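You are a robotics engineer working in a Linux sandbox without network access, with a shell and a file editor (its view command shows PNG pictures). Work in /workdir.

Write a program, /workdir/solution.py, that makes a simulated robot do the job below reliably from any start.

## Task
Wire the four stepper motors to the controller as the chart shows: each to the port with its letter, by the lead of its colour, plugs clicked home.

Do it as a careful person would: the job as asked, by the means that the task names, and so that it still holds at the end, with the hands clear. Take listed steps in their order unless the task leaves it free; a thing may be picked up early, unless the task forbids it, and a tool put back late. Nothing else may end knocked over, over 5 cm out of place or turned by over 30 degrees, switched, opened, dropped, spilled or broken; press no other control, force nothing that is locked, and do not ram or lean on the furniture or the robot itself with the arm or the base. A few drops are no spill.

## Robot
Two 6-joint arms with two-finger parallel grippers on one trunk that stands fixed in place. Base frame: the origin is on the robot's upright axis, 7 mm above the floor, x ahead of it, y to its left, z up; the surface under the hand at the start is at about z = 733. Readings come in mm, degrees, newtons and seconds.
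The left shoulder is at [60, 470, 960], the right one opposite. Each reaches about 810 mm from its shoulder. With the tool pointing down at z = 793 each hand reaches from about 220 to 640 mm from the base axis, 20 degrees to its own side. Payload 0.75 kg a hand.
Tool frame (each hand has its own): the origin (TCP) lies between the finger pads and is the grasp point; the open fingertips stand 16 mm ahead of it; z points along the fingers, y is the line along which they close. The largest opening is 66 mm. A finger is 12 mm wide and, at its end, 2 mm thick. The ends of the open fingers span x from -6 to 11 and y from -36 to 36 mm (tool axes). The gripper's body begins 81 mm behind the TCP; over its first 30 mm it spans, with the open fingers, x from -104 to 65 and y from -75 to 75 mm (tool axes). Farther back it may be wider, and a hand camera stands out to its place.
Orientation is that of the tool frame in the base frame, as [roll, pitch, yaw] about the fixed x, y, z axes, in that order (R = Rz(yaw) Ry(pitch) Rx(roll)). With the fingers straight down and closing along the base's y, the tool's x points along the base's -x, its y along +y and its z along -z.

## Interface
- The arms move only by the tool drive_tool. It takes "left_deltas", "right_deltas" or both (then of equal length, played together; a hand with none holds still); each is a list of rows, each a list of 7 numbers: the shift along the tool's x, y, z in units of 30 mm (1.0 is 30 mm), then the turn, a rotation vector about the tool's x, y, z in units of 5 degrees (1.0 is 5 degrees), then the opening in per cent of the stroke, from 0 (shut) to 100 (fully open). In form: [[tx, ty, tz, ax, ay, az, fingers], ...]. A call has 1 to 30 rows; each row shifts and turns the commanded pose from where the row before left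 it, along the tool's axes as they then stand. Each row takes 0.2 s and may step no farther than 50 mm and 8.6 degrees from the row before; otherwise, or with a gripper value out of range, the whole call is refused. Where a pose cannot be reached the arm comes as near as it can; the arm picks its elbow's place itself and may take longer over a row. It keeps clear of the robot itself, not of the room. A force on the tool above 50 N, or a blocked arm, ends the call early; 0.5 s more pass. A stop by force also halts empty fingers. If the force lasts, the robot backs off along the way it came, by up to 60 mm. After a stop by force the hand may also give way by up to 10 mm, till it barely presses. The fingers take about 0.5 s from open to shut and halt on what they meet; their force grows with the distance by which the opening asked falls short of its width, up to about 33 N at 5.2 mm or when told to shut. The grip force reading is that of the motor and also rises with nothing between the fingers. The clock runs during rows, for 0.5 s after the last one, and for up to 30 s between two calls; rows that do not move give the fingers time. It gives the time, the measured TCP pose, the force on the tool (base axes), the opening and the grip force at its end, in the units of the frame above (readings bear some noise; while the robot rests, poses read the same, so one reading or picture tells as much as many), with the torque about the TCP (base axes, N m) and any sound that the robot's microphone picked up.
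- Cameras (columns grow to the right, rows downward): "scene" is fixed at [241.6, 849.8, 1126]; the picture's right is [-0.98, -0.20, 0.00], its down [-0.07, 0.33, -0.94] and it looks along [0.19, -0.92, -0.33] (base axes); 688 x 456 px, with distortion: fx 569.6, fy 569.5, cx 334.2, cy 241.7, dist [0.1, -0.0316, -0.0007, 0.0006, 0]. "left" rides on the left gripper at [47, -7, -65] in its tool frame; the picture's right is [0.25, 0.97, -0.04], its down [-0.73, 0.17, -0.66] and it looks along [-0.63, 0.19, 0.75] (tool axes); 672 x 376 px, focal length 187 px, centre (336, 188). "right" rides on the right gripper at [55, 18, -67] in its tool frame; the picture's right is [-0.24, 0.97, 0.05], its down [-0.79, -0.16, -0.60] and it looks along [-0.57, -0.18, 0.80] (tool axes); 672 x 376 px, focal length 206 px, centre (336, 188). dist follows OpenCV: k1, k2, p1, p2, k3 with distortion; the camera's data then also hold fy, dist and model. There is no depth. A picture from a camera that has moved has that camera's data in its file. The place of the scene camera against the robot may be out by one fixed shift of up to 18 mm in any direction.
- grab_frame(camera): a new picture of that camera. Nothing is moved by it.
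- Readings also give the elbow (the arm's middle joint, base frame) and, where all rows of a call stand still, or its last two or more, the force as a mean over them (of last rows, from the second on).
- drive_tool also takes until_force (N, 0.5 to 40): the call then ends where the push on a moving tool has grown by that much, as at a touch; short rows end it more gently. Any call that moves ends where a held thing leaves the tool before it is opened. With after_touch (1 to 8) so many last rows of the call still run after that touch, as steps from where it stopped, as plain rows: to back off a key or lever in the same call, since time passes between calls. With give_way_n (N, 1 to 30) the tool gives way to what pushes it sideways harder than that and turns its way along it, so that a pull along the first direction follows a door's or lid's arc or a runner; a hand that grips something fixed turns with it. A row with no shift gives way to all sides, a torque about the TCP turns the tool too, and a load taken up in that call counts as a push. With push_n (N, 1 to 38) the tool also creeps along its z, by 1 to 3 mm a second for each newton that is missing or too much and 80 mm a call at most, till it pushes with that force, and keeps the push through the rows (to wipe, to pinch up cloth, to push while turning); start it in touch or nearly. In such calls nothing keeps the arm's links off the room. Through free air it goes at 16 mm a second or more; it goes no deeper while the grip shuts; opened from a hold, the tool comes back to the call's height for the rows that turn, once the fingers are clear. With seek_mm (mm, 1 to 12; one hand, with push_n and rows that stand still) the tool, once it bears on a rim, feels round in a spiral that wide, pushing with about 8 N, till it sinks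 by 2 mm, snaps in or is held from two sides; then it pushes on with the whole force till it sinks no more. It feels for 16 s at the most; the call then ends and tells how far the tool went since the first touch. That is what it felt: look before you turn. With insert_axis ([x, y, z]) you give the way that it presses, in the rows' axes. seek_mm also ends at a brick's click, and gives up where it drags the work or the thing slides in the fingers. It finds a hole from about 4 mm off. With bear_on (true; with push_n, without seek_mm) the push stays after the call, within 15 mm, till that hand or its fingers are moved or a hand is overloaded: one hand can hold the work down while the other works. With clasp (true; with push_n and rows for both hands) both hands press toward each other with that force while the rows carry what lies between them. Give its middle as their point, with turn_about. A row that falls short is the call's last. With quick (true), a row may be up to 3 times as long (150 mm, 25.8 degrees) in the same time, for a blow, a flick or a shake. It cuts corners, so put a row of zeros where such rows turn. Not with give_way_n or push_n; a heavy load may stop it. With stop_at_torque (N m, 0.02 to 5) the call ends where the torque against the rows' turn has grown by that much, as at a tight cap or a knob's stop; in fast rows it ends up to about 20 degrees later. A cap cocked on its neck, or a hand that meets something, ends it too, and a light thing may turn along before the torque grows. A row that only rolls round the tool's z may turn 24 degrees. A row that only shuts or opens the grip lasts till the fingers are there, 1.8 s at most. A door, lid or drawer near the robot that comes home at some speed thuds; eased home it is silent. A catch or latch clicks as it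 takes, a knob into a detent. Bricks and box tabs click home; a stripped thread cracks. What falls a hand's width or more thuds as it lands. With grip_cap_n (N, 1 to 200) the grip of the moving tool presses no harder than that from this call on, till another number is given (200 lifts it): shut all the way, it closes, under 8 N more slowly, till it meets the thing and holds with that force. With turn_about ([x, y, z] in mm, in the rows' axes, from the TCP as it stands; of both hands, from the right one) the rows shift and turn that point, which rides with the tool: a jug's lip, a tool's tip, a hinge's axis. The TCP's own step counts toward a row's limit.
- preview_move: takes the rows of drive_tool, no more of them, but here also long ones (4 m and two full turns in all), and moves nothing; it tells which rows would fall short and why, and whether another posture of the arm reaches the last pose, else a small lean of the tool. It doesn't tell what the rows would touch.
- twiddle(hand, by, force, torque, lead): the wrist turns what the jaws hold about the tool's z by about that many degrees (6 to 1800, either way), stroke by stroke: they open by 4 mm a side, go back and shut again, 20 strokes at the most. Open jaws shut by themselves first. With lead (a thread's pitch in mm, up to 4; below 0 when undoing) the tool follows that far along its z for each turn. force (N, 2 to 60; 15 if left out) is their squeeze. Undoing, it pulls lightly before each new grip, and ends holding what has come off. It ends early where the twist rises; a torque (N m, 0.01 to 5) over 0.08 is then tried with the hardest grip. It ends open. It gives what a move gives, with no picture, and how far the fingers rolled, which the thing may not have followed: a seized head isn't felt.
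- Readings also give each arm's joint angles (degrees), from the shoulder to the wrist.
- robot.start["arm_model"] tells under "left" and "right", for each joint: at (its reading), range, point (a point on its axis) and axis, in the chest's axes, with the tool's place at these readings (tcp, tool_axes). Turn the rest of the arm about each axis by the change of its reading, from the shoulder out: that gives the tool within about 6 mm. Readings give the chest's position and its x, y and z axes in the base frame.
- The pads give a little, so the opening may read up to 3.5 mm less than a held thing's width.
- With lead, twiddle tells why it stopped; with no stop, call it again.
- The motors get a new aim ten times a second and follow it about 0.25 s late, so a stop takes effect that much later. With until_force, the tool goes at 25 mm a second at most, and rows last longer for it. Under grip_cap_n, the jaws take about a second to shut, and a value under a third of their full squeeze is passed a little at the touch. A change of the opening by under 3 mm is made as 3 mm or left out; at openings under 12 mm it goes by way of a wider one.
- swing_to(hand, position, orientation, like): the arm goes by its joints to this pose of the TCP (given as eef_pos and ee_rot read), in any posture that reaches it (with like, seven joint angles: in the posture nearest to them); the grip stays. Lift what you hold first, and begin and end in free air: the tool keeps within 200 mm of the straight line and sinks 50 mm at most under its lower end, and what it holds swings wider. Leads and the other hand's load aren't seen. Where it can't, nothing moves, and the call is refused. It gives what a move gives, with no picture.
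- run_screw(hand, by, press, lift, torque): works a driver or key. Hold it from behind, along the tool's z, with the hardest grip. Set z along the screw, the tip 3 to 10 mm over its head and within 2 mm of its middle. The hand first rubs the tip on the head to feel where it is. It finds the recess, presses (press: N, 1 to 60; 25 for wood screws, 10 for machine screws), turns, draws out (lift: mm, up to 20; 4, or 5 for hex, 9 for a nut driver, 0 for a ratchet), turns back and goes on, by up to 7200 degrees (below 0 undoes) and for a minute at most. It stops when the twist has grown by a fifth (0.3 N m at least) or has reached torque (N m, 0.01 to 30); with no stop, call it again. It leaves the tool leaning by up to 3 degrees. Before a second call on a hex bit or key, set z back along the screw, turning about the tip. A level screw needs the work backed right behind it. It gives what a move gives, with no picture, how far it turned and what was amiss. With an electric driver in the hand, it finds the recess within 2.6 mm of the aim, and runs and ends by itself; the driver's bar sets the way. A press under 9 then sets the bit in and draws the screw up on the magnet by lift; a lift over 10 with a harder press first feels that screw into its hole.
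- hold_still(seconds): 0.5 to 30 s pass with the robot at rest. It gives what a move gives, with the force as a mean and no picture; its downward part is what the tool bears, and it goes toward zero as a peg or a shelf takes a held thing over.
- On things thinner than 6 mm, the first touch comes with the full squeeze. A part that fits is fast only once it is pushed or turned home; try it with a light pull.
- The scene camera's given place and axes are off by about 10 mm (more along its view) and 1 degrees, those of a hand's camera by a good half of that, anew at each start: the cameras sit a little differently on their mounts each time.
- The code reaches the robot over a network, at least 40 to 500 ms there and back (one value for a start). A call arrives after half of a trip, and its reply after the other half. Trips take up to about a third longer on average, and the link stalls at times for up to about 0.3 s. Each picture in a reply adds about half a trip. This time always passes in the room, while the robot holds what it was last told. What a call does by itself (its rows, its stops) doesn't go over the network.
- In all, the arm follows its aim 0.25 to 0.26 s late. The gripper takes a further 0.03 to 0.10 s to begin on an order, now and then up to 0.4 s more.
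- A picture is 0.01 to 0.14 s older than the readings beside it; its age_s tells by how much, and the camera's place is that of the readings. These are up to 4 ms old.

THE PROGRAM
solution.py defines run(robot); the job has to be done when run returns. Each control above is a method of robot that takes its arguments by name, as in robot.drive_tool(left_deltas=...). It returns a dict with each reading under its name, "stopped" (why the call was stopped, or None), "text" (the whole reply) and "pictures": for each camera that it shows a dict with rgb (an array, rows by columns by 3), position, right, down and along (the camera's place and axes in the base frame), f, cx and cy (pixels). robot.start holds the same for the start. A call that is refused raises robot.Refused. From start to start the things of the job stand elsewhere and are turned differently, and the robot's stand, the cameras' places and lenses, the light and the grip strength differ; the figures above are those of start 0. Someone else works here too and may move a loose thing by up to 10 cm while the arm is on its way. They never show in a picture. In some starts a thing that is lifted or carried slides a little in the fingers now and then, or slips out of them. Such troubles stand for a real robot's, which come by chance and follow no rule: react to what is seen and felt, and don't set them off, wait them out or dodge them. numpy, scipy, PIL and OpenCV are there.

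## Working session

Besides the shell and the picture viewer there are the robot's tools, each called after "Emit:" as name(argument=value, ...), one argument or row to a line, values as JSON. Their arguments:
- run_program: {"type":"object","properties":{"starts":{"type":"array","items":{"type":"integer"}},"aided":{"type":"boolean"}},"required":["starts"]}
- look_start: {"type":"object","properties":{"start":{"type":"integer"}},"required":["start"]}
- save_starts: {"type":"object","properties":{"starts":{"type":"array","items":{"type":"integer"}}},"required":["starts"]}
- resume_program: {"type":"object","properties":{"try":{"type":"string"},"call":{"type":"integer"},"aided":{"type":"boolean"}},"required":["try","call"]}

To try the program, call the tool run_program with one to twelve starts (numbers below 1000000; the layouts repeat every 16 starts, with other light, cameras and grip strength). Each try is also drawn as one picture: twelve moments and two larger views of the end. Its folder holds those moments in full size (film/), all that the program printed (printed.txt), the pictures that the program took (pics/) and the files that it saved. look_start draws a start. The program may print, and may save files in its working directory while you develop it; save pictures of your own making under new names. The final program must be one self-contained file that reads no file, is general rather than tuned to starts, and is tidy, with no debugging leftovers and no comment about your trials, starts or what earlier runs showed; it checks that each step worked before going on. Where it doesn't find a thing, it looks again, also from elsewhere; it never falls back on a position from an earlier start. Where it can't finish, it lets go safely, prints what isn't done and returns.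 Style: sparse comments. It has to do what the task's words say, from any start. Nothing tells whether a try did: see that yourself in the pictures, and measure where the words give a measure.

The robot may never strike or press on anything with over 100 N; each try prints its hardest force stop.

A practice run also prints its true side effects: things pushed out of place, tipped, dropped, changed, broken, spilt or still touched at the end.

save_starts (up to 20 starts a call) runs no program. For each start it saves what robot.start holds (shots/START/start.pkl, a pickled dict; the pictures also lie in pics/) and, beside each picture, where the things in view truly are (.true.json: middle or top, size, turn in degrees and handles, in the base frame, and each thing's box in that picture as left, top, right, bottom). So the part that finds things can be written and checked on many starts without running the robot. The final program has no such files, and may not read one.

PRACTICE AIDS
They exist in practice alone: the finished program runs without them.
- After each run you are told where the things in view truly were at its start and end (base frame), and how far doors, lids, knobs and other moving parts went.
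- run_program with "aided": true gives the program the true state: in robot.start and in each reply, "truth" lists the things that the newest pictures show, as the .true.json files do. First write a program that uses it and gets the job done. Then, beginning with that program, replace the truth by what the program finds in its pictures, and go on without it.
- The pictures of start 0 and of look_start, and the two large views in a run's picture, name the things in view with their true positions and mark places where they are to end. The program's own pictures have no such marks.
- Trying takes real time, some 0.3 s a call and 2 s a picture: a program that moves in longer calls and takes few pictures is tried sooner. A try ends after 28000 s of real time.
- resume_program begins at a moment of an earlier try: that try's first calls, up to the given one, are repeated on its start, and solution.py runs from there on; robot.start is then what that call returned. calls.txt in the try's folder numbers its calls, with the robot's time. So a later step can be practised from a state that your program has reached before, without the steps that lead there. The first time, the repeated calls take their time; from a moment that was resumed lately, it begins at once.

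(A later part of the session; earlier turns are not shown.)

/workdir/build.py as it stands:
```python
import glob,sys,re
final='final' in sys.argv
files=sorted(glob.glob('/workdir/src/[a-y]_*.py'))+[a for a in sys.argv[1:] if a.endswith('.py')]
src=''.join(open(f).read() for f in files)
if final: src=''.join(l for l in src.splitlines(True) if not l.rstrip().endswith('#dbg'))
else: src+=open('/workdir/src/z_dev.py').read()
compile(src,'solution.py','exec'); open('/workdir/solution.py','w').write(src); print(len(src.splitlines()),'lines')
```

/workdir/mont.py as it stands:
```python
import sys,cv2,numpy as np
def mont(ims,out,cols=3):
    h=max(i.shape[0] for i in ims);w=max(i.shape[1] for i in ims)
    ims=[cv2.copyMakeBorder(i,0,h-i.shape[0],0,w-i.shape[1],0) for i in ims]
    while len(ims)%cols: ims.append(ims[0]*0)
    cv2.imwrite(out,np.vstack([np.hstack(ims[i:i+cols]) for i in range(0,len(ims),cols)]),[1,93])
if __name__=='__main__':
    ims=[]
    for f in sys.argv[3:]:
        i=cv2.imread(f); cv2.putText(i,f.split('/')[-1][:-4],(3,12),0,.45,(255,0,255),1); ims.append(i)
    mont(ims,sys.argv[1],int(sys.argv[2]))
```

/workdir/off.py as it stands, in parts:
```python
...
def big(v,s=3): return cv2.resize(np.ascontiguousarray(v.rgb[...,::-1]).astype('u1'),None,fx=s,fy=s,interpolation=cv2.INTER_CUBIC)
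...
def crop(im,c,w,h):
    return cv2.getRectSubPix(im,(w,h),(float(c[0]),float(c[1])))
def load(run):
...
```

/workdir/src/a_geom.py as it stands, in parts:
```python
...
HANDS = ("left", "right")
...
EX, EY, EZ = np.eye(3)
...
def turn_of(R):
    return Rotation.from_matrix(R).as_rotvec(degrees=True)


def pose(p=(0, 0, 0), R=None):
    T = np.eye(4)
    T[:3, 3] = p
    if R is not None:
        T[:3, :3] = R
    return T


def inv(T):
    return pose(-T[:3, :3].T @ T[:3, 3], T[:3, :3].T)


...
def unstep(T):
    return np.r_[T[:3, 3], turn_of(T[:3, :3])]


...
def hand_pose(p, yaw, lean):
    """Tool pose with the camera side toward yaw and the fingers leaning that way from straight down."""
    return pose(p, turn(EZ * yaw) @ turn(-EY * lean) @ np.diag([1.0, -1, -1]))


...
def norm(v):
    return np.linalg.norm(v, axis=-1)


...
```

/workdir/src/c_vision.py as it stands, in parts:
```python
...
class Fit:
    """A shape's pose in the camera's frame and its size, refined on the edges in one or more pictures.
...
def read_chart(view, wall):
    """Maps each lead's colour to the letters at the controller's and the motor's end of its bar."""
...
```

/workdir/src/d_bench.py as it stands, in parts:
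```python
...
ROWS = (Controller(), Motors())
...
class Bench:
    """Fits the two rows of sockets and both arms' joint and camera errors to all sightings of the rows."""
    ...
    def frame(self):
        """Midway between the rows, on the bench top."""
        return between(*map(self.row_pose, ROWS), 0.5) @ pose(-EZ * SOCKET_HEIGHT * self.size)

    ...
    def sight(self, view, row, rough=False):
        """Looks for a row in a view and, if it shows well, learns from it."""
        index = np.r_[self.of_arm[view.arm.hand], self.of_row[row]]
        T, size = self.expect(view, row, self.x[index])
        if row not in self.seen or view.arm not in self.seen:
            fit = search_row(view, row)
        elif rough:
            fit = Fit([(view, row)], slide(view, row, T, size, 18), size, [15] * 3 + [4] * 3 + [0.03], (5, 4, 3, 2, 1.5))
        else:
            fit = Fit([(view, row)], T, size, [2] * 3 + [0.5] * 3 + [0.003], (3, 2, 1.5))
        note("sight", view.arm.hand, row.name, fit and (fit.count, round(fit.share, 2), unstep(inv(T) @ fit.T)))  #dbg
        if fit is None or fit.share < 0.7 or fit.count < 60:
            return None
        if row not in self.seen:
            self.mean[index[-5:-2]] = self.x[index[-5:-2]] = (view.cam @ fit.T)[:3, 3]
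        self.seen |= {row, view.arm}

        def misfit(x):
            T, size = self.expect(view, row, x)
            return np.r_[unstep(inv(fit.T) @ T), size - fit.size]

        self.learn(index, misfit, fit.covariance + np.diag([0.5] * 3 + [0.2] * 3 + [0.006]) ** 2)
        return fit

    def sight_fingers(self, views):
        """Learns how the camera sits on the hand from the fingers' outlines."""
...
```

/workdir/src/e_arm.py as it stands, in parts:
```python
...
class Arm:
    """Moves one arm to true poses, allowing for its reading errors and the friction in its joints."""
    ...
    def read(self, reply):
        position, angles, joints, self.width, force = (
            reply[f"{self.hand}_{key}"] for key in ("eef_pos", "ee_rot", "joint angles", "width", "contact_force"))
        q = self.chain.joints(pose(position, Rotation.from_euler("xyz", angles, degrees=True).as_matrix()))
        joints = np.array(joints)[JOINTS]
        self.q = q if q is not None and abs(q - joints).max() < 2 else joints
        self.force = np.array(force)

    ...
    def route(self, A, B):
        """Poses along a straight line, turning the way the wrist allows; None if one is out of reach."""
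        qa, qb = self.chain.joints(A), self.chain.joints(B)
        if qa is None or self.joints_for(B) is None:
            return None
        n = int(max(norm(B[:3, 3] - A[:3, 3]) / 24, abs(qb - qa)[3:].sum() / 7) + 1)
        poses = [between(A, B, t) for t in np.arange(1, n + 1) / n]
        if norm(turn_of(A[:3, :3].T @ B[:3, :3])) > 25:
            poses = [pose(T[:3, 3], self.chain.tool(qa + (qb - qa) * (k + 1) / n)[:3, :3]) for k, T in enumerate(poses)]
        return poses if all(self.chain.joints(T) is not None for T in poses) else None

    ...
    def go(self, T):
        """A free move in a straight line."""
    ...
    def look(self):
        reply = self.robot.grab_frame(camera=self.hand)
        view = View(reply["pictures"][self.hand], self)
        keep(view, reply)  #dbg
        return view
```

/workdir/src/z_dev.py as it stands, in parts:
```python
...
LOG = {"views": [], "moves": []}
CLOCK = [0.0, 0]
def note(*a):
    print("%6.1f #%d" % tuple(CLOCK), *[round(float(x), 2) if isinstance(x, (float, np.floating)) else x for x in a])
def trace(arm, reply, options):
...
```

Emit:
resume_program(
  try="007_start0",
  call=80,
  aided=true,
)

```text
start 0: the program ran to its end; ended at 213 s after 53 calls; force stops 0; side effects: mw yellow lead a is still touched; picture: runs/010_start0/film.png
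truly, at the start (base frame, mm): green motor lead middle [355.0, 122.0, 736.0]; green motor plug middle [395.0, 367.0, 740.0], turned 1.0 degrees; green motor plug middle [267.0, -108.0, 740.0], turned 153.0 degrees; yellow motor lead middle [334.0, 35.0, 736.0]; yellow motor plug middle [280.0, 275.0, 740.0], turned -3.0 degrees; yellow motor plug middle [380.0, -208.0, 740.0], turned -166.0 degrees; blue motor lead middle [499.0, 138.0, 736.0]; blue motor plug middle [482.0, 373.0, 740.0], turned 14.0 degrees; blue motor plug middle [440.0, -77.0, 740.0], turned 128.0 degrees; red motor lead middle [510.0, 123.0, 736.0]; red motor plug middle [422.0, 347.0, 740.0], turned 33.0 degrees; red motor plug middle [500.0, -114.0, 740.0], turned 163.0 degrees; dropper bottle middle [259.0, 430.0, 786.0], turned -122.0 degrees; dusting brush middle [327.0, 485.0, 788.0], turned -133.0 degrees
truly, at the end (base frame, mm): green motor lead middle [365.0, 123.0, 736.0]; green motor plug middle [395.0, 367.0, 740.0], turned 0.0 degrees; green motor plug middle [272.0, -101.0, 740.0], turned 149.0 degrees; yellow motor lead middle [392.0, 81.0, 741.0]; yellow motor plug middle [520.0, 261.0, 762.0], turned -86.0 degrees; yellow motor plug middle [374.0, -161.0, 740.0], turned -165.0 degrees; blue motor lead middle [499.0, 138.0, 736.0]; blue motor plug middle [482.0, 373.0, 740.0], turned 14.0 degrees; blue motor plug middle [440.0, -77.0, 740.0], turned 128.0 degrees; red motor lead middle [510.0, 123.0, 736.0]; red motor plug middle [422.0, 347.0, 740.0], turned 33.0 degrees; red motor plug middle [500.0, -114.0, 740.0], turned 163.0 degrees; dusting brush middle [327.0, 485.0, 788.0], turned -133.0 degrees; dropper bottle middle [259.0, 430.0, 786.0], turned -122.0 degrees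; cleaning caddy middle [480.0, 578.0, 754.0], turned -52.0 degrees; grease pot middle [254.0, 570.0, 765.0], turned -43.0 degrees
0.16  0.41] [-0.46  0.04  0.02] [-10.94  -0.09   2.7 ] 16.6 [-0.58 -0.07  0.89  0.75 -3.07 -1.51] [([518.0, 261.0, 762.0], 90)]
10 [4.12 0.01 0.25] [-0.41  0.26  0.1 ] [-12.59  -2.07   1.7 ] 16.6 [ 0.02 -0.36 -0.6   0.64  1.6  -1.28] [([519.0, 261.0, 762.0], 90)]
12 [ 4.99 -0.22  0.26] [-0.57  0.34 -0.13] [-13.26  -3.02   4.2 ] 16.6 [-0.19 -0.41 -1.63 -0.75  9.62 -1.74] [([520.0, 261.0, 762.0], 90)]
15 [6.43 0.   0.23] [-0.55  0.24 -0.23] [-17.33   0.19   1.6 ] 16.6 [-0.19 -0.4  -0.65  1.4   2.31 -1.05] [([521.0, 261.0, 762.0], 90)]
 192.5 #106 TEXT ['heard: snap']
18 [ 9.12 -0.16  0.11] [-0.77  0.11 -0.02] [-18.58  -4.43   1.8 ] 16.6 [-0.4  -0.33 -1.42  1.84  6.81 -1.3 ] [([524.0, 261.0, 762.0], 90)]
21 [ 9.48 -0.22 -0.06] [-0.79  0.32 -0.11] [-27.96  -1.12   4.6 ] 16.6 [-0.3  -0.11 -0.26  1.22 -0.63 -1.13] [([524.0, 261.0, 762.0], 90)]
24 [ 9.56 -0.17 -0.15] [-0.56  0.45 -0.11] [-30.94  -0.7    5.4 ] 16.6 [-0.21 -0.56 -1.58  0.1   4.71 -1.57] [([524.0, 261.0, 762.0], 90)]
27 [ 9.55 -0.05 -0.33] [-0.57  0.55 -0.11] [-34.74  -3.32   8.1 ] 16.6 [-0.49 -0.61 -1.48 -0.05  7.39 -1.9 ] [([524.0, 261.0, 762.0], 90)]
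15 [ 9.7   0.26 -0.25] [-0.79  0.31  0.29] [-22.58  -0.22  10.9 ] 16.6 [-0.47 -0.75 -0.52 -0.65  0.87 -2.11] [([524.0, 261.0, 762.0], 90)]
5 [9.31 0.12 0.02] [-0.47  0.25  0.14] [-10.4   -2.23   6.7 ] 16.6 [-0.08 -0.68 -0.86  1.94  1.1  -1.44] [([524.0, 261.0, 762.0], 90)]
0 [9.23 0.14 0.1 ] [-0.22  0.19  0.13] [-5.87  0.64  4.7 ] 16.6 [-0.2  -0.84 -1.14 -0.14  2.32 -2.  ] [([524.0, 261.0, 762.0], 90)]
-4 [9.13 0.11 0.2 ] [-0.14  0.2   0.2 ] [-1.15 -0.62  4.8 ] 16.6 [-0.44 -0.76 -1.69  0.28  5.95 -2.19] [([524.0, 261.0, 762.0], 90)]
-8 [ 9.18 -0.01  0.54] [-0.19 -0.12  0.13] [3.96 0.71 3.7 ] 16.6 [-0.36 -0.53 -0.98 -0.29  1.53 -2.15] [([524.0, 261.0, 762.0], 91)]
-12 [ 8.96 -0.02  0.55] [ 0.11  0.03 -0.01] [8.51 2.47 4.  ] 16.6 [-0.58 -0.54 -1.12 -0.6   3.68 -2.06] [([524.0, 261.0, 762.0], 91)]
-16 [8.9  0.   0.71] [ 0.21 -0.17  0.05] [13.07  1.83  3.4 ] 16.6 [-0.56 -0.6  -1.09 -0.3   2.98 -2.14] [([524.0, 261.0, 762.0], 91)]
-20 [ 8.81 -0.07  0.69] [ 0.14 -0.28 -0.02] [19.93  1.02  3.4 ] 16.6 [-0.48 -0.56 -1.45 -0.02  3.78 -1.98] [([524.0, 261.0, 762.0], 91)]
-24 [ 7.01 -0.28  0.58] [ 0.38 -0.35  0.07] [22.71  1.91  5.7 ] 16.6 [-0.4  -0.19  0.28  1.38 -0.82 -1.69] [([522.0, 261.0, 762.0], 91)]
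-28 [ 6.22 -0.38  0.47] [ 0.38 -0.46  0.16] [26.74  0.91  4.9 ] 16.6 [-0.79 -0.37 -0.77 -0.03  0.76 -0.59] [([521.0, 261.0, 762.0], 91)]
 212.8 #133 cpu 1.56
```

```bash
cd /workdir && head -8 runs/010_start0/printed.txt | cut -c1-200; python3 - <<'EOF'
from off import *
b,V=load('runs/010_start0')
mont([crop(big(V[i],4),(345*4,115*4),320,440) for i in (2,7,10,-1)],'v/m.jpg',4)
EOF
```

```text
(array([ 0.05, -0.01, -0.43, -0.49, -0.7 ,  0.04]), [([511.0, 260.0, 762.0], 91)])
[-0.3   0.21  0.5 ] [-5.7  4.   2.6] [-0.6   0.63 -0.54 -0.88 -0.11  0.36]
2 [0.6  0.1  0.49] [-0.07 -0.01 -0.06] [-1.37 -2.2   0.7 ] 16.6 [-0.03 -0.15 -1.4  -0.59  3.49  0.1 ] [([515.0, 261.0, 762.0], 90)]
4 [1.58 0.1  0.41] [-0.16  0.08 -0.12] [-3.96 -0.61  0.3 ] 16.6 [-0.66 -0.25 -2.07 -0.46  7.82 -0.47] [([516.0, 261.0, 762.0], 90)]
6 [ 2.93 -0.22  0.33] [-0.4   0.15 -0.01] [-6.76 -1.9   3.  ] 16.6 [ 1.   -0.4  -0.97  0.96 -5.31 -0.24] [([518.0, 261.0, 762.0], 90)]
8 [ 3.55 -0.16  0.41] [-0.46  0.04  0.02] [-10.94  -0.09   2.7 ] 16.6 [-0.58 -0.07  0.89  0.75 -3.07 -1.51] [([518.0, 261.0, 762.0], 90)]
10 [4.12 0.01 0.25] [-0.41  0.26  0.1 ] [-12.59  -2.07   1.7 ] 16.6 [ 0.02 -0.36 -0.6   0.64  1.6  -1.28] [([519.0, 261.0, 762.0], 90)]
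12 [ 4.99 -0.22  0.26] [-0.57  0.34 -0.13] [-13.26  -3.02   4.2 ] 16.6 [-0.19 -0.41 -1.63 -0.75  9.62 -1.74] [([520.0, 261.0, 762.0], 90)]
```

View /workdir/v/m.jpg

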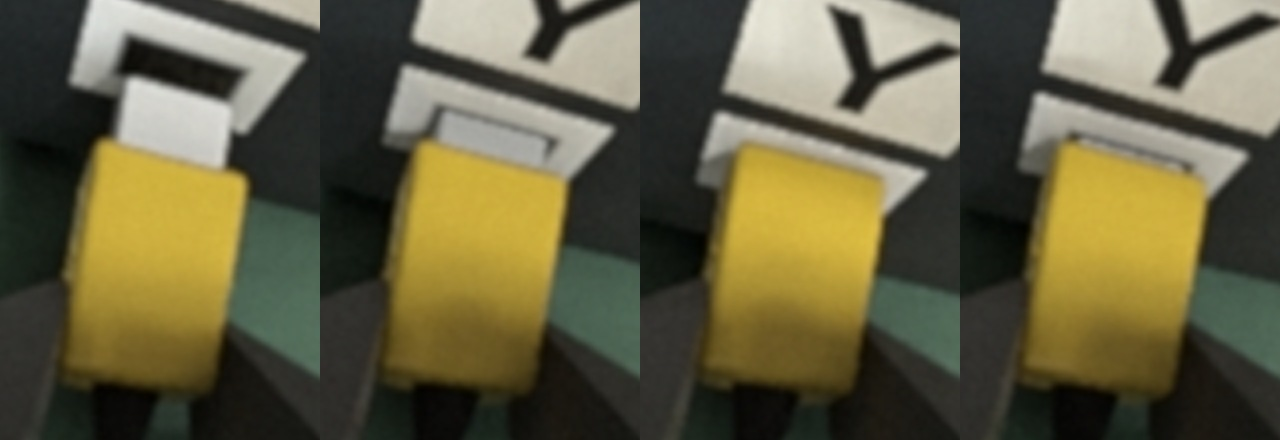

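```bash
cd /workdir && python3 - <<'EOF'
s=open('src/z_dev.py').read()
s=s.replace('''    print("%6.1f #%d" % tuple(CLOCK), *[round(float(x), 2) if isinstance(x, (float, np.floating)) else x for x in a])''','''    with open("notes.txt", "a") as f:
        print("%6.1f #%d" % tuple(CLOCK), *[round(float(x), 2) if isinstance(x, (float, np.floating)) else x for x in a], file=f)''')
open('src/z_dev.py','w').write(s)
s=open('src/e_arm.py').read()
s=s.replace("n = int(max(norm(B[:3, 3] - A[:3, 3]) / 24, abs(qb - qa)[3:].sum() / 7) + 1)","move = unstep(inv(A) @ B)\n        n = int(max(norm(move[:3]) / 24, norm(move[3:]) / 7, abs(qb - qa).max() / 9) + 1)")
s=s.replace("if norm(turn_of(A[:3, :3].T @ B[:3, :3])) > 25:","if norm(move[3:]) > 25:")
open('src/e_arm.py','w').write(s)
s=open('src/d_bench.py').read()
s=s.replace("fit = Fit([(view, row)], T, size, [2] * 3 + [0.5] * 3 + [0.003], (3, 2, 1.5))","fit = Fit([(view, row)], T, size, [3] * 3 + [0.7] * 3 + [0.01])")
open('src/d_bench.py','w').write(s)
EOF
cat > exp/e5.py <<'EOF'

def run(robot):
    bench=Bench(); arms=[Arm(robot,h,bench) for h in HANDS]
    for a in arms[::-1]: a.go(hand_pose((300,a.side*350,1000),0,10))
    for a in arms[::-1]:
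        s=a.side; views=[]
        a.go(hand_pose((380,30+s*130,980),0,45))
        for k,x in enumerate([None,(-120,130,125,0,60),(-75,230,115,-25,50),(-100,200,135,-50,40),(-70,170,150,0,20),(-100,130,150,90,30),(-100,120,130,55,35),(-85,60,115,20,45),(-80,130,95,0,45)]):
            if x:
                try: a.go(hand_pose((bench.frame[0,3]+x[0],s*x[1],bench.height+x[2]),s*x[3],x[4]))
                except Trouble as e: note(e); continue
            v=a.look(); views.append(v); LOG['views'][-1]['tag']='cal'
            for row in ROWS: bench.sight(v,row,k<4)
        bench.sight_fingers(views)
        note(a.error, bench.x[-10:],bench.height)
        if a.hand=='right':
            try:
                a.go(bench.frame@hand_pose((-140,-60,200),0,100)); v=a.look(); LOG['views'][-1]['tag']='chart'
                note(read_chart(v,bench.frame@pose(EX*130)))
            except Trouble as e: note(e)
        a.opening=25
        for x,y,lean in [(330,90,15),(450,250,15),(300,290,15),(380,450,15)]:
            try: a.go(hand_pose((x,s*y,bench.height+190),0,lean))
            except Trouble as e: note(e); continue
            v=a.look(); LOG['views'][-1]['tag']='scan'
        a.go(hand_pose((300,s*400,1000),0,10))
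EOF
python3 build.py exp/e5.py
```

```text
900 lines
```

Emit:
run_program(
  starts=[1,3,4,5,6,7,8,9,11,12,14,15],
  aided=true,
)

```text
start 1: the program ran to its end; ended at 118 s after 58 calls; force stops 0; side effects: none; picture: runs/011_start1/film.png
truly, at the start (base frame, mm): green motor lead middle [278.0, -13.0, 750.0]; green motor plug middle [290.0, 233.0, 754.0], turned -5.0 degrees; green motor plug middle [308.0, -260.0, 754.0], turned -166.0 degrees; yellow motor lead middle [337.0, -75.0, 750.0]; yellow motor plug middle [346.0, 174.0, 754.0], turned -2.0 degrees; yellow motor plug middle [331.0, -324.0, 754.0], turned 178.0 degrees; blue motor lead middle [388.0, -32.0, 750.0]; blue motor plug middle [429.0, 209.0, 754.0], turned -15.0 degrees; blue motor plug middle [403.0, -275.0, 754.0], turned 174.0 degrees; red motor lead middle [515.0, -58.0, 750.0]; red motor plug middle [505.0, 184.0, 754.0], turned 29.0 degrees; red motor plug middle [520.0, -298.0, 754.0], turned -160.0 degrees; dropper bottle middle [320.0, 321.0, 802.0], turned -91.0 degrees; dusting brush middle [291.0, 369.0, 803.0], turned -77.0 degrees; grease pot middle [294.0, 441.0, 781.0], turned -85.0 degrees
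truly, at the end (base frame, mm): green motor lead middle [278.0, -13.0, 750.0]; green motor plug middle [290.0, 233.0, 754.0], turned -5.0 degrees; green motor plug middle [308.0, -260.0, 754.0], turned -166.0 degrees; yellow motor lead middle [337.0, -75.0, 750.0]; yellow motor plug middle [346.0, 174.0, 754.0], turned -2.0 degrees; yellow motor plug middle [331.0, -324.0, 754.0], turned 178.0 degrees; blue motor lead middle [388.0, -32.0, 750.0]; blue motor plug middle [429.0, 209.0, 754.0], turned -15.0 degrees; blue motor plug middle [403.0, -275.0, 754.0], turned 174.0 degrees; red motor lead middle [515.0, -58.0, 750.0]; red motor plug middle [505.0, 184.0, 754.0], turned 29.0 degrees; red motor plug middle [520.0, -298.0, 754.0], turned -160.0 degrees; dusting brush middle [291.0, 369.0, 803.0], turned -77.0 degrees; grease pot middle [294.0, 441.0, 781.0], turned -85.0 degrees; dropper bottle middle [320.0, 321.0, 802.0], turned -91.0 degrees; bed glue stick middle [342.0, 538.0, 797.0], turned -125.0 degrees

start 3: the program ran to its end; ended at 124 s after 56 calls; force stops 0; side effects: none; picture: runs/011_start3/film.png
truly, at the start (base frame, mm): green motor lead middle [332.0, 45.0, 737.0]; green motor plug middle [321.0, 290.0, 741.0], turned 5.0 degrees; green motor plug middle [278.0, -188.0, 741.0], turned 161.0 degrees; yellow motor lead middle [357.0, 39.0, 737.0]; yellow motor plug middle [364.0, 287.0, 741.0], turned -2.0 degrees; yellow motor plug middle [368.0, -203.0, 741.0], turned -145.0 degrees; blue motor lead middle [420.0, 116.0, 738.0]; blue motor plug middle [464.0, 349.0, 741.0], turned -49.0 degrees; blue motor plug middle [495.0, -89.0, 741.0], turned -112.0 degrees; red motor lead middle [445.0, 83.0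, 737.0]; red motor plug middle [438.0, 304.0, 741.0], turned -25.0 degrees; red motor plug middle [437.0, -150.0, 741.0], turned 178.0 degrees; dropper bottle middle [292.0, 446.0, 784.0], turned -135.0 degrees; dusting brush middle [351.0, 516.0, 785.0], turned -41.0 degrees
truly, at the end (base frame, mm): green motor lead middle [332.0, 45.0, 737.0]; green motor plug middle [321.0, 290.0, 741.0], turned 5.0 degrees; green motor plug middle [278.0, -188.0, 741.0], turned 161.0 degrees; yellow motor lead middle [357.0, 39.0, 737.0]; yellow motor plug middle [364.0, 287.0, 741.0], turned -2.0 degrees; yellow motor plug middle [368.0, -203.0, 741.0], turned -145.0 degrees; blue motor lead middle [420.0, 116.0, 738.0]; blue motor plug middle [464.0, 349.0, 741.0], turned -49.0 degrees; blue motor plug middle [495.0, -89.0, 741.0], turned -112.0 degrees; red motor lead middle [445.0, 83.0, 737.0]; red motor plug middle [438.0, 304.0, 741.0], turned -25.0 degrees; red motor plug middle [437.0, -150.0, 741.0], turned 178.0 degrees; dropper bottle middle [292.0, 446.0, 784.0], turned -135.0 degrees; dusting brush middle [351.0, 516.0, 785.0], turned -41.0 degrees; grease pot middle [281.0, 576.0, 764.0], turned -69.0 degrees; bed glue stick middle [354.0, 682.0, 779.0], turned -128.0 degrees

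start 4: the program ran to its end; ended at 128 s after 58 calls; force stops 0; side effects: none; picture: runs/011_start4/film.png
truly, at the start (base frame, mm): green motor lead middle [300.0, 105.0, 750.0]; green motor plug middle [257.0, 343.0, 753.0], turned 3.0 degrees; green motor plug middle [371.0, -128.0, 753.0], turned -179.0 degrees; yellow motor lead middle [312.0, 5.0, 749.0]; yellow motor plug middle [329.0, 243.0, 753.0], turned -29.0 degrees; yellow motor plug middle [257.0, -226.0, 753.0], turned 152.0 degrees; blue motor lead middle [351.0, 88.0, 749.0]; blue motor plug middle [370.0, 320.0, 753.0], turned 11.0 degrees; blue motor plug middle [400.0, -151.0, 753.0], turned -168.0 degrees; red motor lead middle [458.0, 0.0, 749.0]; red motor plug middle [431.0, 229.0, 753.0], turned 41.0 degrees; red motor plug middle [483.0, -221.0, 753.0], turned -143.0 degrees; dropper bottle middle [355.0, 408.0, 795.0], turned -97.0 degrees; dusting brush middle [286.0, 478.0, 796.0], turned -96.0 degrees; cleaning caddy middle [521.0, 491.0, 765.0], turned -83.0 degrees; grease pot middle [276.0, 556.0, 776.0], turned -67.0 degrees
truly, at the end (base frame, mm): green motor lead middle [300.0, 105.0, 750.0]; green motor plug middle [257.0, 343.0, 753.0], turned 3.0 degrees; green motor plug middle [371.0, -128.0, 753.0], turned -179.0 degrees; yellow motor lead middle [312.0, 5.0, 749.0]; yellow motor plug middle [329.0, 243.0, 753.0], turned -29.0 degrees; yellow motor plug middle [257.0, -226.0, 753.0], turned 152.0 degrees; blue motor lead middle [351.0, 88.0, 749.0]; blue motor plug middle [370.0, 320.0, 753.0], turned 11.0 degrees; blue motor plug middle [400.0, -151.0, 753.0], turned -168.0 degrees; red motor lead middle [458.0, 0.0, 749.0];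 red motor plug middle [431.0, 229.0, 753.0], turned 41.0 degrees; red motor plug middle [483.0, -221.0, 753.0], turned -143.0 degrees; dusting brush middle [286.0, 478.0, 796.0], turned -96.0 degrees; dropper bottle middle [355.0, 408.0, 795.0], turned -97.0 degrees; grease pot middle [276.0, 556.0, 776.0], turned -67.0 degrees; bed glue stick middle [346.0, 606.0, 790.0], turned -90.0 degrees

start 5: the program ran to its end; ended at 133 s after 58 calls; force stops 0; side effects: none; picture: runs/011_start5/film.png
truly, at the start (base frame, mm): green motor lead middle [331.0, 24.0, 746.0]; green motor plug middle [367.0, 247.0, 750.0], turned -54.0 degrees; green motor plug middle [331.0, -217.0, 750.0], turned 171.0 degrees; yellow motor lead middle [399.0, -54.0, 746.0]; yellow motor plug middle [338.0, 180.0, 750.0], turned 23.0 degrees; yellow motor plug middle [363.0, -288.0, 750.0], turned 161.0 degrees; blue motor lead middle [445.0, 53.0, 746.0]; blue motor plug middle [414.0, 289.0, 750.0], turned -8.0 degrees; blue motor plug middle [506.0, -184.0, 750.0], turned -179.0 degrees; red motor lead middle [530.0, -56.0, 746.0]; red motor plug middle [514.0, 168.0, 750.0], turned -26.0 degrees; red motor plug middle [560.0, -296.0, 750.0], turned 167.0 degrees; dropper bottle middle [283.0, 330.0, 793.0], turned -92.0 degrees; dusting brush middle [315.0, 380.0, 794.0], turned -98.0 degrees; grease pot middle [293.0, 456.0, 773.0], turned -83.0 degrees; cleaning caddy middle [514.0, 442.0, 762.0], turned -125.0 degrees
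truly, at the end (base frame, mm): green motor lead middle [331.0, 24.0, 746.0]; green motor plug middle [367.0, 247.0, 750.0], turned -54.0 degrees; green motor plug middle [331.0, -217.0, 750.0], turned 171.0 degrees; yellow motor lead middle [399.0, -54.0, 746.0]; yellow motor plug middle [338.0, 180.0, 750.0], turned 23.0 degrees; yellow motor plug middle [363.0, -288.0, 750.0], turned 161.0 degrees; blue motor lead middle [445.0, 53.0, 746.0]; blue motor plug middle [414.0, 289.0, 750.0], turned -8.0 degrees; blue motor plug middle [506.0, -184.0, 750.0], turned -179.0 degrees; red motor lead middle [530.0, -56.0, 746.0]; red motor plug middle [514.0, 168.0, 750.0], turned -26.0 degrees; dusting brush middle [315.0, 380.0, 794.0], turned -98.0 degrees; dropper bottle middle [283.0, 330.0, 793.0], turned -92.0 degrees; grease pot middle [293.0, 456.0, 773.0], turned -83.0 degrees; cleaning caddy middle [514.0, 442.0, 762.0], turned -125.0 degrees

start 6: the program ran to its end; ended at 132 s after 60 calls; force stops 0; side effects: none; picture: runs/011_start6/film.png
truly, at the start (base frame, mm): green motor lead middle [311.0, -3.0, 738.0]; green motor plug middle [335.0, 233.0, 742.0], turned -29.0 degrees; green motor plug middle [304.0, -245.0, 742.0], turned -177.0 degrees; yellow motor lead middle [429.0, -22.0, 738.0]; yellow motor plug middle [429.0, 210.0, 742.0], turned -35.0 degrees; yellow motor plug middle [470.0, -264.0, 742.0], turned -174.0 degrees; blue motor lead middle [494.0, -94.0, 738.0]; blue motor plug middle [544.0, 148.0, 742.0], turned -11.0 degrees; blue motor plug middle [424.0, -321.0, 742.0], turned 124.0 degrees; red motor lead middle [437.0, -76.0, 739.0]; red motor plug middle [486.0, 147.0, 742.0], turned -13.0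 degrees; red motor plug middle [395.0, -307.0, 742.0], turned 136.0 degrees; dropper bottle middle [359.0, 268.0, 789.0], turned -68.0 degrees; dusting brush middle [325.0, 379.0, 790.0], turned -121.0 degrees
truly, at the end (base frame, mm): green motor lead middle [311.0, -3.0, 738.0]; green motor plug middle [335.0, 233.0, 742.0], turned -29.0 degrees; green motor plug middle [304.0, -245.0, 742.0], turned -177.0 degrees; yellow motor lead middle [429.0, -22.0, 738.0]; yellow motor plug middle [429.0, 210.0, 742.0], turned -35.0 degrees; yellow motor plug middle [470.0, -264.0, 742.0], turned -174.0 degrees; blue motor lead middle [494.0, -94.0, 738.0]; blue motor plug middle [544.0, 148.0, 742.0], turned -11.0 degrees; blue motor plug middle [424.0, -321.0, 742.0], turned 124.0 degrees; red motor lead middle [437.0, -76.0, 739.0]; red motor plug middle [486.0, 147.0, 742.0], turned -13.0 degrees; red motor plug middle [395.0, -307.0, 742.0], turned 136.0 degrees; dusting brush middle [325.0, 379.0, 790.0], turned -121.0 degrees; grease pot middle [321.0, 469.0, 768.0], turned -59.0 degrees; bed glue stick middle [323.0, 535.0, 784.0], turned -148.0 degrees; dropper bottle middle [359.0, 268.0, 789.0], turned -68.0 degrees

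start 7: the program ran to its end; ended at 120 s after 58 calls; force stops 0; side effects: none; picture: runs/011_start7/film.png
truly, at the start (base frame, mm): green motor lead middle [297.0, -11.0, 749.0]; green motor plug middle [311.0, 230.0, 753.0], turned -4.0 degrees; green motor plug middle [296.0, -256.0, 753.0], turned 179.0 degrees; yellow motor lead middle [384.0, -40.0, 749.0]; yellow motor plug middle [335.0, 185.0, 753.0], turned 0.0 degrees; yellow motor plug middle [361.0, -260.0, 753.0], turned 155.0 degrees; blue motor lead middle [498.0, 43.0, 749.0]; blue motor plug middle [505.0, 291.0, 753.0], turned -1.0 degrees; blue motor plug middle [492.0, -205.0, 753.0], turned 179.0 degrees; red motor lead middle [496.0, -65.0, 750.0]; red motor plug middle [456.0, 181.0, 753.0], turned 11.0 degrees; red motor plug middle [560.0, -305.0, 753.0], turned -167.0 degrees; dusting brush middle [346.0, 356.0, 799.0], turned -126.0 degrees; dropper bottle middle [283.0, 324.0, 798.0], turned -43.0 degrees; grease pot middle [277.0, 465.0, 778.0], turned -55.0 degrees; cleaning caddy middle [501.0, 494.0, 766.0], turned -82.0 degrees
truly, at the end (base frame, mm): green motor lead middle [297.0, -11.0, 749.0]; green motor plug middle [311.0, 230.0, 753.0], turned -4.0 degrees; green motor plug middle [296.0, -256.0, 753.0], turned 179.0 degrees; yellow motor lead middle [384.0, -40.0, 749.0]; yellow motor plug middle [335.0, 185.0, 753.0], turned 0.0 degrees; yellow motor plug middle [361.0, -260.0, 753.0], turned 155.0 degrees; blue motor lead middle [498.0, 43.0, 749.0]; blue motor plug middle [505.0, 291.0, 753.0], turned -1.0 degrees; blue motor plug middle [492.0, -205.0, 753.0], turned 179.0 degrees; red motor lead middle [496.0, -65.0, 750.0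]; red motor plug middle [456.0, 181.0, 753.0], turned 11.0 degrees; red motor plug middle [560.0, -305.0, 753.0], turned -167.0 degrees; dusting brush middle [346.0, 356.0, 799.0], turned -126.0 degrees; dropper bottle middle [283.0, 324.0, 798.0], turned -43.0 degrees; grease pot middle [277.0, 465.0, 778.0], turned -55.0 degrees; bed glue stick middle [271.0, 524.0, 793.0], turned -41.0 degrees

start 8: the program ran to its end; ended at 126 s after 58 calls; force stops 0; side effects: none; picture: runs/011_start8/film.png
truly, at the start (base frame, mm): green motor lead middle [305.0, 90.0, 733.0]; green motor plug middle [269.0, 329.0, 737.0], turned 20.0 degrees; green motor plug middle [257.0, -143.0, 737.0], turned 176.0 degrees; yellow motor lead middle [408.0, 90.0, 733.0]; yellow motor plug middle [384.0, 312.0, 737.0], turned 49.0 degrees; yellow motor plug middle [330.0, -126.0, 737.0], turned 128.0 degrees; blue motor lead middle [495.0, 132.0, 733.0]; blue motor plug middle [442.0, 368.0, 737.0], turned 27.0 degrees; blue motor plug middle [484.0, -106.0, 737.0], turned -166.0 degrees; red motor lead middle [379.0, 72.0, 734.0]; red motor plug middle [347.0, 308.0, 737.0], turned -12.0 degrees; red motor plug middle [409.0, -168.0, 737.0], turned 159.0 degrees; dropper bottle middle [333.0, 404.0, 779.0], turned -137.0 degrees; dusting brush middle [347.0, 489.0, 780.0], turned -51.0 degrees; grease pot middle [349.0, 543.0, 760.0], turned -127.0 degrees
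truly, at the end (base frame, mm): green motor lead middle [305.0, 90.0, 733.0]; green motor plug middle [269.0, 329.0, 737.0], turned 20.0 degrees; green motor plug middle [257.0, -143.0, 737.0], turned 176.0 degrees; yellow motor lead middle [408.0, 90.0, 733.0]; yellow motor plug middle [384.0, 312.0, 737.0], turned 49.0 degrees; yellow motor plug middle [330.0, -126.0, 737.0], turned 128.0 degrees; blue motor lead middle [495.0, 132.0, 733.0]; blue motor plug middle [442.0, 368.0, 737.0], turned 27.0 degrees; blue motor plug middle [484.0, -106.0, 737.0], turned -166.0 degrees; red motor lead middle [379.0, 72.0, 734.0]; red motor plug middle [347.0, 308.0, 737.0], turned -12.0 degrees; red motor plug middle [409.0, -168.0, 737.0], turned 159.0 degrees; dropper bottle middle [333.0, 404.0, 779.0], turned -137.0 degrees; dusting brush middle [347.0, 489.0, 780.0], turned -51.0 degrees; grease pot middle [349.0, 543.0, 760.0], turned -127.0 degrees; bed glue stick middle [301.0, 587.0, 774.0], turned -73.0 degrees

start 9: the program ran to its end; ended at 119 s after 60 calls; force stops 0; side effects: none; picture: runs/011_start9/film.png
truly, at the start (base frame, mm): green motor lead middle [328.0, -6.0, 750.0]; green motor plug middle [335.0, 237.0, 754.0], turned -6.0 degrees; green motor plug middle [246.0, -219.0, 754.0], turned 136.0 degrees; yellow motor lead middle [436.0, 28.0, 750.0]; yellow motor plug middle [456.0, 261.0, 754.0], turned -39.0 degrees; yellow motor plug middle [412.0, -208.0, 754.0], turned 146.0 degrees; blue motor lead middle [386.0, -52.0, 751.0]; blue motor plug middle [461.0, 185.0, 754.0], turned -8.0 degrees; blue motor plug middle [362.0, -295.0, 754.0], turned -168.0 degrees; red motor lead middle [522.0, -7.0, 750.0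]; red motor plug middle [501.0, 239.0, 754.0], turned 4.0 degrees; red motor plug middle [477.0, -238.0, 754.0], turned 130.0 degrees; dropper bottle middle [341.0, 290.0, 803.0], turned -101.0 degrees; dusting brush middle [313.0, 397.0, 805.0], turned -94.0 degrees
truly, at the end (base frame, mm): green motor lead middle [328.0, -6.0, 750.0]; green motor plug middle [335.0, 237.0, 754.0], turned -6.0 degrees; green motor plug middle [246.0, -219.0, 754.0], turned 136.0 degrees; yellow motor lead middle [436.0, 28.0, 750.0]; yellow motor plug middle [456.0, 261.0, 754.0], turned -39.0 degrees; yellow motor plug middle [412.0, -208.0, 754.0], turned 146.0 degrees; blue motor lead middle [386.0, -52.0, 751.0]; blue motor plug middle [461.0, 185.0, 754.0], turned -8.0 degrees; blue motor plug middle [362.0, -295.0, 754.0], turned -168.0 degrees; red motor lead middle [522.0, -7.0, 750.0]; red motor plug middle [501.0, 239.0, 754.0], turned 4.0 degrees; red motor plug middle [477.0, -238.0, 754.0], turned 130.0 degrees; dusting brush middle [313.0, 397.0, 805.0], turned -94.0 degrees; dropper bottle middle [341.0, 290.0, 803.0], turned -100.0 degrees; grease pot middle [340.0, 521.0, 781.0], turned -103.0 degrees; bed glue stick middle [405.0, 588.0, 798.0], turned -38.0 degrees

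start 11: the program ran to its end; ended at 135 s after 54 calls; force stops 0; side effects: none; picture: runs/011_start11/film.png
truly, at the start (base frame, mm): green motor lead middle [363.0, 137.0, 745.0]; green motor plug middle [309.0, 373.0, 750.0], turned 1.0 degrees; green motor plug middle [423.0, -99.0, 750.0], turned -172.0 degrees; yellow motor lead middle [362.0, 47.0, 746.0]; yellow motor plug middle [347.0, 292.0, 750.0], turned 0.0 degrees; yellow motor plug middle [423.0, -195.0, 750.0], turned -165.0 degrees; blue motor lead middle [496.0, 42.0, 745.0]; blue motor plug middle [421.0, 247.0, 750.0], turned 68.0 degrees; blue motor plug middle [524.0, -165.0, 750.0], turned -111.0 degrees; red motor lead middle [542.0, 83.0, 745.0]; red motor plug middle [437.0, 286.0, 750.0], turned 51.0 degrees; red motor plug middle [557.0, -150.0, 750.0], turned 178.0 degrees; dropper bottle middle [318.0, 459.0, 794.0], turned -84.0 degrees; dusting brush middle [251.0, 533.0, 795.0], turned -60.0 degrees; grease pot middle [257.0, 591.0, 774.0], turned -43.0 degrees
truly, at the end (base frame, mm): green motor lead middle [363.0, 137.0, 745.0]; green motor plug middle [309.0, 373.0, 750.0], turned 1.0 degrees; green motor plug middle [423.0, -99.0, 750.0], turned -172.0 degrees; yellow motor lead middle [362.0, 47.0, 746.0]; yellow motor plug middle [347.0, 292.0, 750.0], turned 0.0 degrees; yellow motor plug middle [423.0, -195.0, 750.0], turned -165.0 degrees; blue motor lead middle [496.0, 42.0, 745.0]; blue motor plug middle [421.0, 247.0, 750.0], turned 68.0 degrees; blue motor plug middle [524.0, -165.0, 750.0], turned -111.0 degrees; red motor lead middle [542.0, 83.0, 745.0]; red motor plug middle [437.0, 286.0, 750.0], turned 51.0 degrees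; red motor plug middle [557.0, -150.0, 750.0], turned 178.0 degrees; dropper bottle middle [318.0, 459.0, 794.0], turned -84.0 degrees; dusting brush middle [251.0, 533.0, 795.0], turned -60.0 degrees; grease pot middle [257.0, 591.0, 774.0], turned -43.0 degrees; cleaning caddy middle [436.0, 599.0, 762.0], turned -92.0 degrees

start 12: the program ran to its end; ended at 69 s after 32 calls; force stops 0; side effects: none; picture: runs/011_start12/film.png
truly, at the start (base frame, mm): green motor lead middle [322.0, -21.0, 739.0]; green motor plug middle [300.0, 221.0, 742.0], turned 7.0 degrees; green motor plug middle [297.0, -252.0, 742.0], turned 150.0 degrees; yellow motor lead middle [340.0, -9.0, 738.0]; yellow motor plug middle [357.0, 226.0, 742.0], turned -15.0 degrees; yellow motor plug middle [324.0, -248.0, 742.0], turned 167.0 degrees; blue motor lead middle [366.0, -17.0, 739.0]; blue motor plug middle [385.0, 196.0, 742.0], turned -33.0 degrees; blue motor plug middle [416.0, -254.0, 742.0], turned 178.0 degrees; red motor lead middle [449.0, -40.0, 738.0]; red motor plug middle [506.0, 164.0, 742.0], turned -59.0 degrees; red motor plug middle [501.0, -279.0, 742.0], turned -165.0 degrees; dropper bottle middle [338.0, 343.0, 791.0], turned -45.0 degrees; dusting brush middle [314.0, 423.0, 792.0], turned -94.0 degrees
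truly, at the end (base frame, mm): green motor lead middle [322.0, -21.0, 739.0]; green motor plug middle [300.0, 221.0, 742.0], turned 7.0 degrees; green motor plug middle [297.0, -252.0, 742.0], turned 150.0 degrees; yellow motor lead middle [340.0, -9.0, 738.0]; yellow motor plug middle [357.0, 226.0, 742.0], turned -15.0 degrees; yellow motor plug middle [324.0, -248.0, 742.0], turned 167.0 degrees; blue motor lead middle [366.0, -17.0, 739.0]; blue motor plug middle [385.0, 196.0, 742.0], turned -33.0 degrees; blue motor plug middle [416.0, -254.0, 742.0], turned 178.0 degrees; red motor lead middle [449.0, -40.0, 738.0]; red motor plug middle [506.0, 164.0, 742.0], turned -59.0 degrees; red motor plug middle [501.0, -279.0, 742.0], turned -165.0 degrees; dusting brush middle [314.0, 423.0, 792.0], turned -94.0 degrees; dropper bottle middle [338.0, 343.0, 791.0], turned -45.0 degrees; grease pot middle [329.0, 528.0, 769.0], turned -128.0 degrees; cleaning caddy middle [535.0, 408.0, 757.0], turned -93.0 degrees

start 14: the program ran to its end; ended at 126 s after 58 calls; force stops 0; side effects: none; picture: runs/011_start14/film.png
truly, at the start (base frame, mm): green motor lead middle [372.0, 8.0, 750.0]; green motor plug middle [308.0, 242.0, 752.0], turned 19.0 degrees; green motor plug middle [332.0, -205.0, 753.0], turned 136.0 degrees; yellow motor lead middle [379.0, 33.0, 748.0]; yellow motor plug middle [403.0, 267.0, 752.0], turned -30.0 degrees; yellow motor plug middle [374.0, -211.0, 752.0], turned 176.0 degrees; blue motor lead middle [389.0, 4.0, 750.0]; blue motor plug middle [337.0, 242.0, 752.0], turned 1.0 degrees; blue motor plug middle [470.0, -229.0, 752.0], turned -159.0 degrees; red motor lead middle [514.0, -16.0,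 748.0]; red motor plug middle [477.0, 211.0, 752.0], turned -19.0 degrees; red motor plug middle [498.0, -249.0, 752.0], turned 161.0 degrees; dropper bottle middle [361.0, 349.0, 799.0], turned -62.0 degrees; dusting brush middle [289.0, 405.0, 800.0], turned -129.0 degrees
truly, at the end (base frame, mm): green motor lead middle [372.0, 8.0, 750.0]; green motor plug middle [308.0, 242.0, 752.0], turned 19.0 degrees; green motor plug middle [332.0, -205.0, 753.0], turned 136.0 degrees; yellow motor lead middle [379.0, 33.0, 748.0]; yellow motor plug middle [403.0, 267.0, 752.0], turned -30.0 degrees; yellow motor plug middle [374.0, -211.0, 752.0], turned 176.0 degrees; blue motor lead middle [389.0, 4.0, 750.0]; blue motor plug middle [337.0, 242.0, 752.0], turned 1.0 degrees; blue motor plug middle [470.0, -229.0, 752.0], turned -159.0 degrees; red motor lead middle [514.0, -16.0, 748.0]; red motor plug middle [477.0, 211.0, 752.0], turned -19.0 degrees; red motor plug middle [498.0, -249.0, 752.0], turned 161.0 degrees; dusting brush middle [289.0, 405.0, 800.0], turned -129.0 degrees; dropper bottle middle [361.0, 349.0, 799.0], turned -62.0 degrees; grease pot middle [298.0, 536.0, 778.0], turned -92.0 degrees; bed glue stick middle [345.0, 578.0, 794.0], turned -88.0 degrees

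start 15: the program ran to its end; ended at 67 s after 32 calls; force stops 0; side effects: none; picture: runs/011_start15/film.png
truly, at the start (base frame, mm): green motor lead middle [306.0, -10.0, 749.0]; green motor plug middle [292.0, 229.0, 753.0], turned 29.0 degrees; green motor plug middle [237.0, -244.0, 753.0], turned 164.0 degrees; yellow motor lead middle [483.0, 48.0, 749.0]; yellow motor plug middle [456.0, 292.0, 753.0], turned 13.0 degrees; yellow motor plug middle [483.0, -196.0, 753.0], turned 171.0 degrees; blue motor lead middle [359.0, 52.0, 749.0]; blue motor plug middle [366.0, 299.0, 753.0], turned -3.0 degrees; blue motor plug middle [329.0, -193.0, 753.0], turned 170.0 degrees; red motor lead middle [451.0, -31.0, 749.0]; red motor plug middle [439.0, 202.0, 753.0], turned 5.0 degrees; red motor plug middle [357.0, -237.0, 753.0], turned 133.0 degrees; dropper bottle middle [380.0, 356.0, 800.0], turned -64.0 degrees; dusting brush middle [336.0, 435.0, 801.0], turned -69.0 degrees; grease pot middle [349.0, 498.0, 779.0], turned -74.0 degrees
truly, at the end (base frame, mm): green motor lead middle [306.0, -10.0, 749.0]; green motor plug middle [292.0, 229.0, 753.0], turned 29.0 degrees; green motor plug middle [237.0, -244.0, 753.0], turned 164.0 degrees; yellow motor lead middle [483.0, 48.0, 749.0]; yellow motor plug middle [456.0, 292.0, 753.0], turned 13.0 degrees; yellow motor plug middle [483.0, -196.0, 753.0], turned 171.0 degrees; blue motor lead middle [359.0, 52.0, 749.0]; blue motor plug middle [366.0, 299.0, 753.0], turned -3.0 degrees; blue motor plug middle [329.0, -193.0, 753.0], turned 170.0 degrees; red motor lead middle [451.0, -31.0, 749.0]; red motor plug middle [439.0, 202.0, 753.0], turned 5.0 degrees;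 red motor plug middle [357.0, -237.0, 753.0], turned 133.0 degrees; dusting brush middle [336.0, 435.0, 801.0], turned -69.0 degrees; dropper bottle middle [380.0, 356.0, 800.0], turned -64.0 degrees; grease pot middle [349.0, 498.0, 779.0], turned -74.0 degrees; bed glue stick middle [361.0, 605.0, 795.0], turned -99.0 degrees
```

```bash
cd /workdir; for s in 12 15; do head -3 runs/011_start$s/notes.txt | cut -c1-150; done; grep -h -E "reach|stopped" runs/011_start{1,3,4,5,6,7,8,9,11,14}/notes.txt | cut -c1-150; grep -c "'red': ('X', 'X'), 'yellow': ('Y', 'Y'), 'green': ('Z', 'Z')" runs/011*/notes.txt | tr '\n' ' ' | sed 's/runs.011_start//g;s/.notes.txt//g'; python3 mont.py v/m.jpg 2 $(ls runs/011_start12/pics/*_right.png | sed -n 2p) $(ls runs/011_start15/pics/*_right.png | sed -n 2p)
```

```text
  14.4 #4 sight right controller None
  14.4 #4 sight right motors None
  14.4 #4 the right arm can't reach [-120. -130.   95.]
  14.5 #4 sight right controller None
  14.5 #4 sight right motors None
  14.5 #4 the right arm can't reach [-120. -130.   95.]
  65.1 #30 the right arm can't reach [ 380. -450.  937.]
 116.0 #57 the left arm can't reach [380. 450. 939.]
  69.8 #30 the right arm can't reach [ 380. -450.  923.]
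 106.0 #43 the left arm can't reach [462. 130. 883.]
 121.9 #55 the left arm can't reach [380. 450. 923.]
  69.6 #30 the right arm can't reach [ 380. -450.  936.]
 125.1 #57 the left arm can't reach [380. 450. 936.]
  72.1 #30 the right arm can't reach [ 380. -450.  932.]
 130.0 #57 the left arm can't reach [380. 450. 931.]
  71.2 #30 the right arm can't reach [ 380. -450.  925.]
 103.3 #45 the left arm can't reach [460. 130. 894.]
 117.7 #57 the left arm can't reach [380. 450. 934.]
  69.4 #30 the right arm can't reach [ 380. -450.  919.]
 123.9 #57 the left arm can't reach [380. 450. 920.]
  65.2 #30 the right arm can't reach [ 380. -450.  936.]
  48.9 #14 the right arm can't reach [ 460. -130.  890.]
  73.4 #28 the right arm can't reach [ 380. -450.  929.]
 112.2 #41 the left arm can't reach [466. 130. 892.]
 131.8 #53 the left arm can't reach [380. 450. 930.]
  69.0 #30 the right arm can't reach [ 380. -450.  936.]
 123.6 #57 the left arm can't reach [380. 450. 934.]
1:1 11:1 12:0 14:0 15:0 3:0 4:1 5:1 6:1 7:1 8:1 9:1 
```

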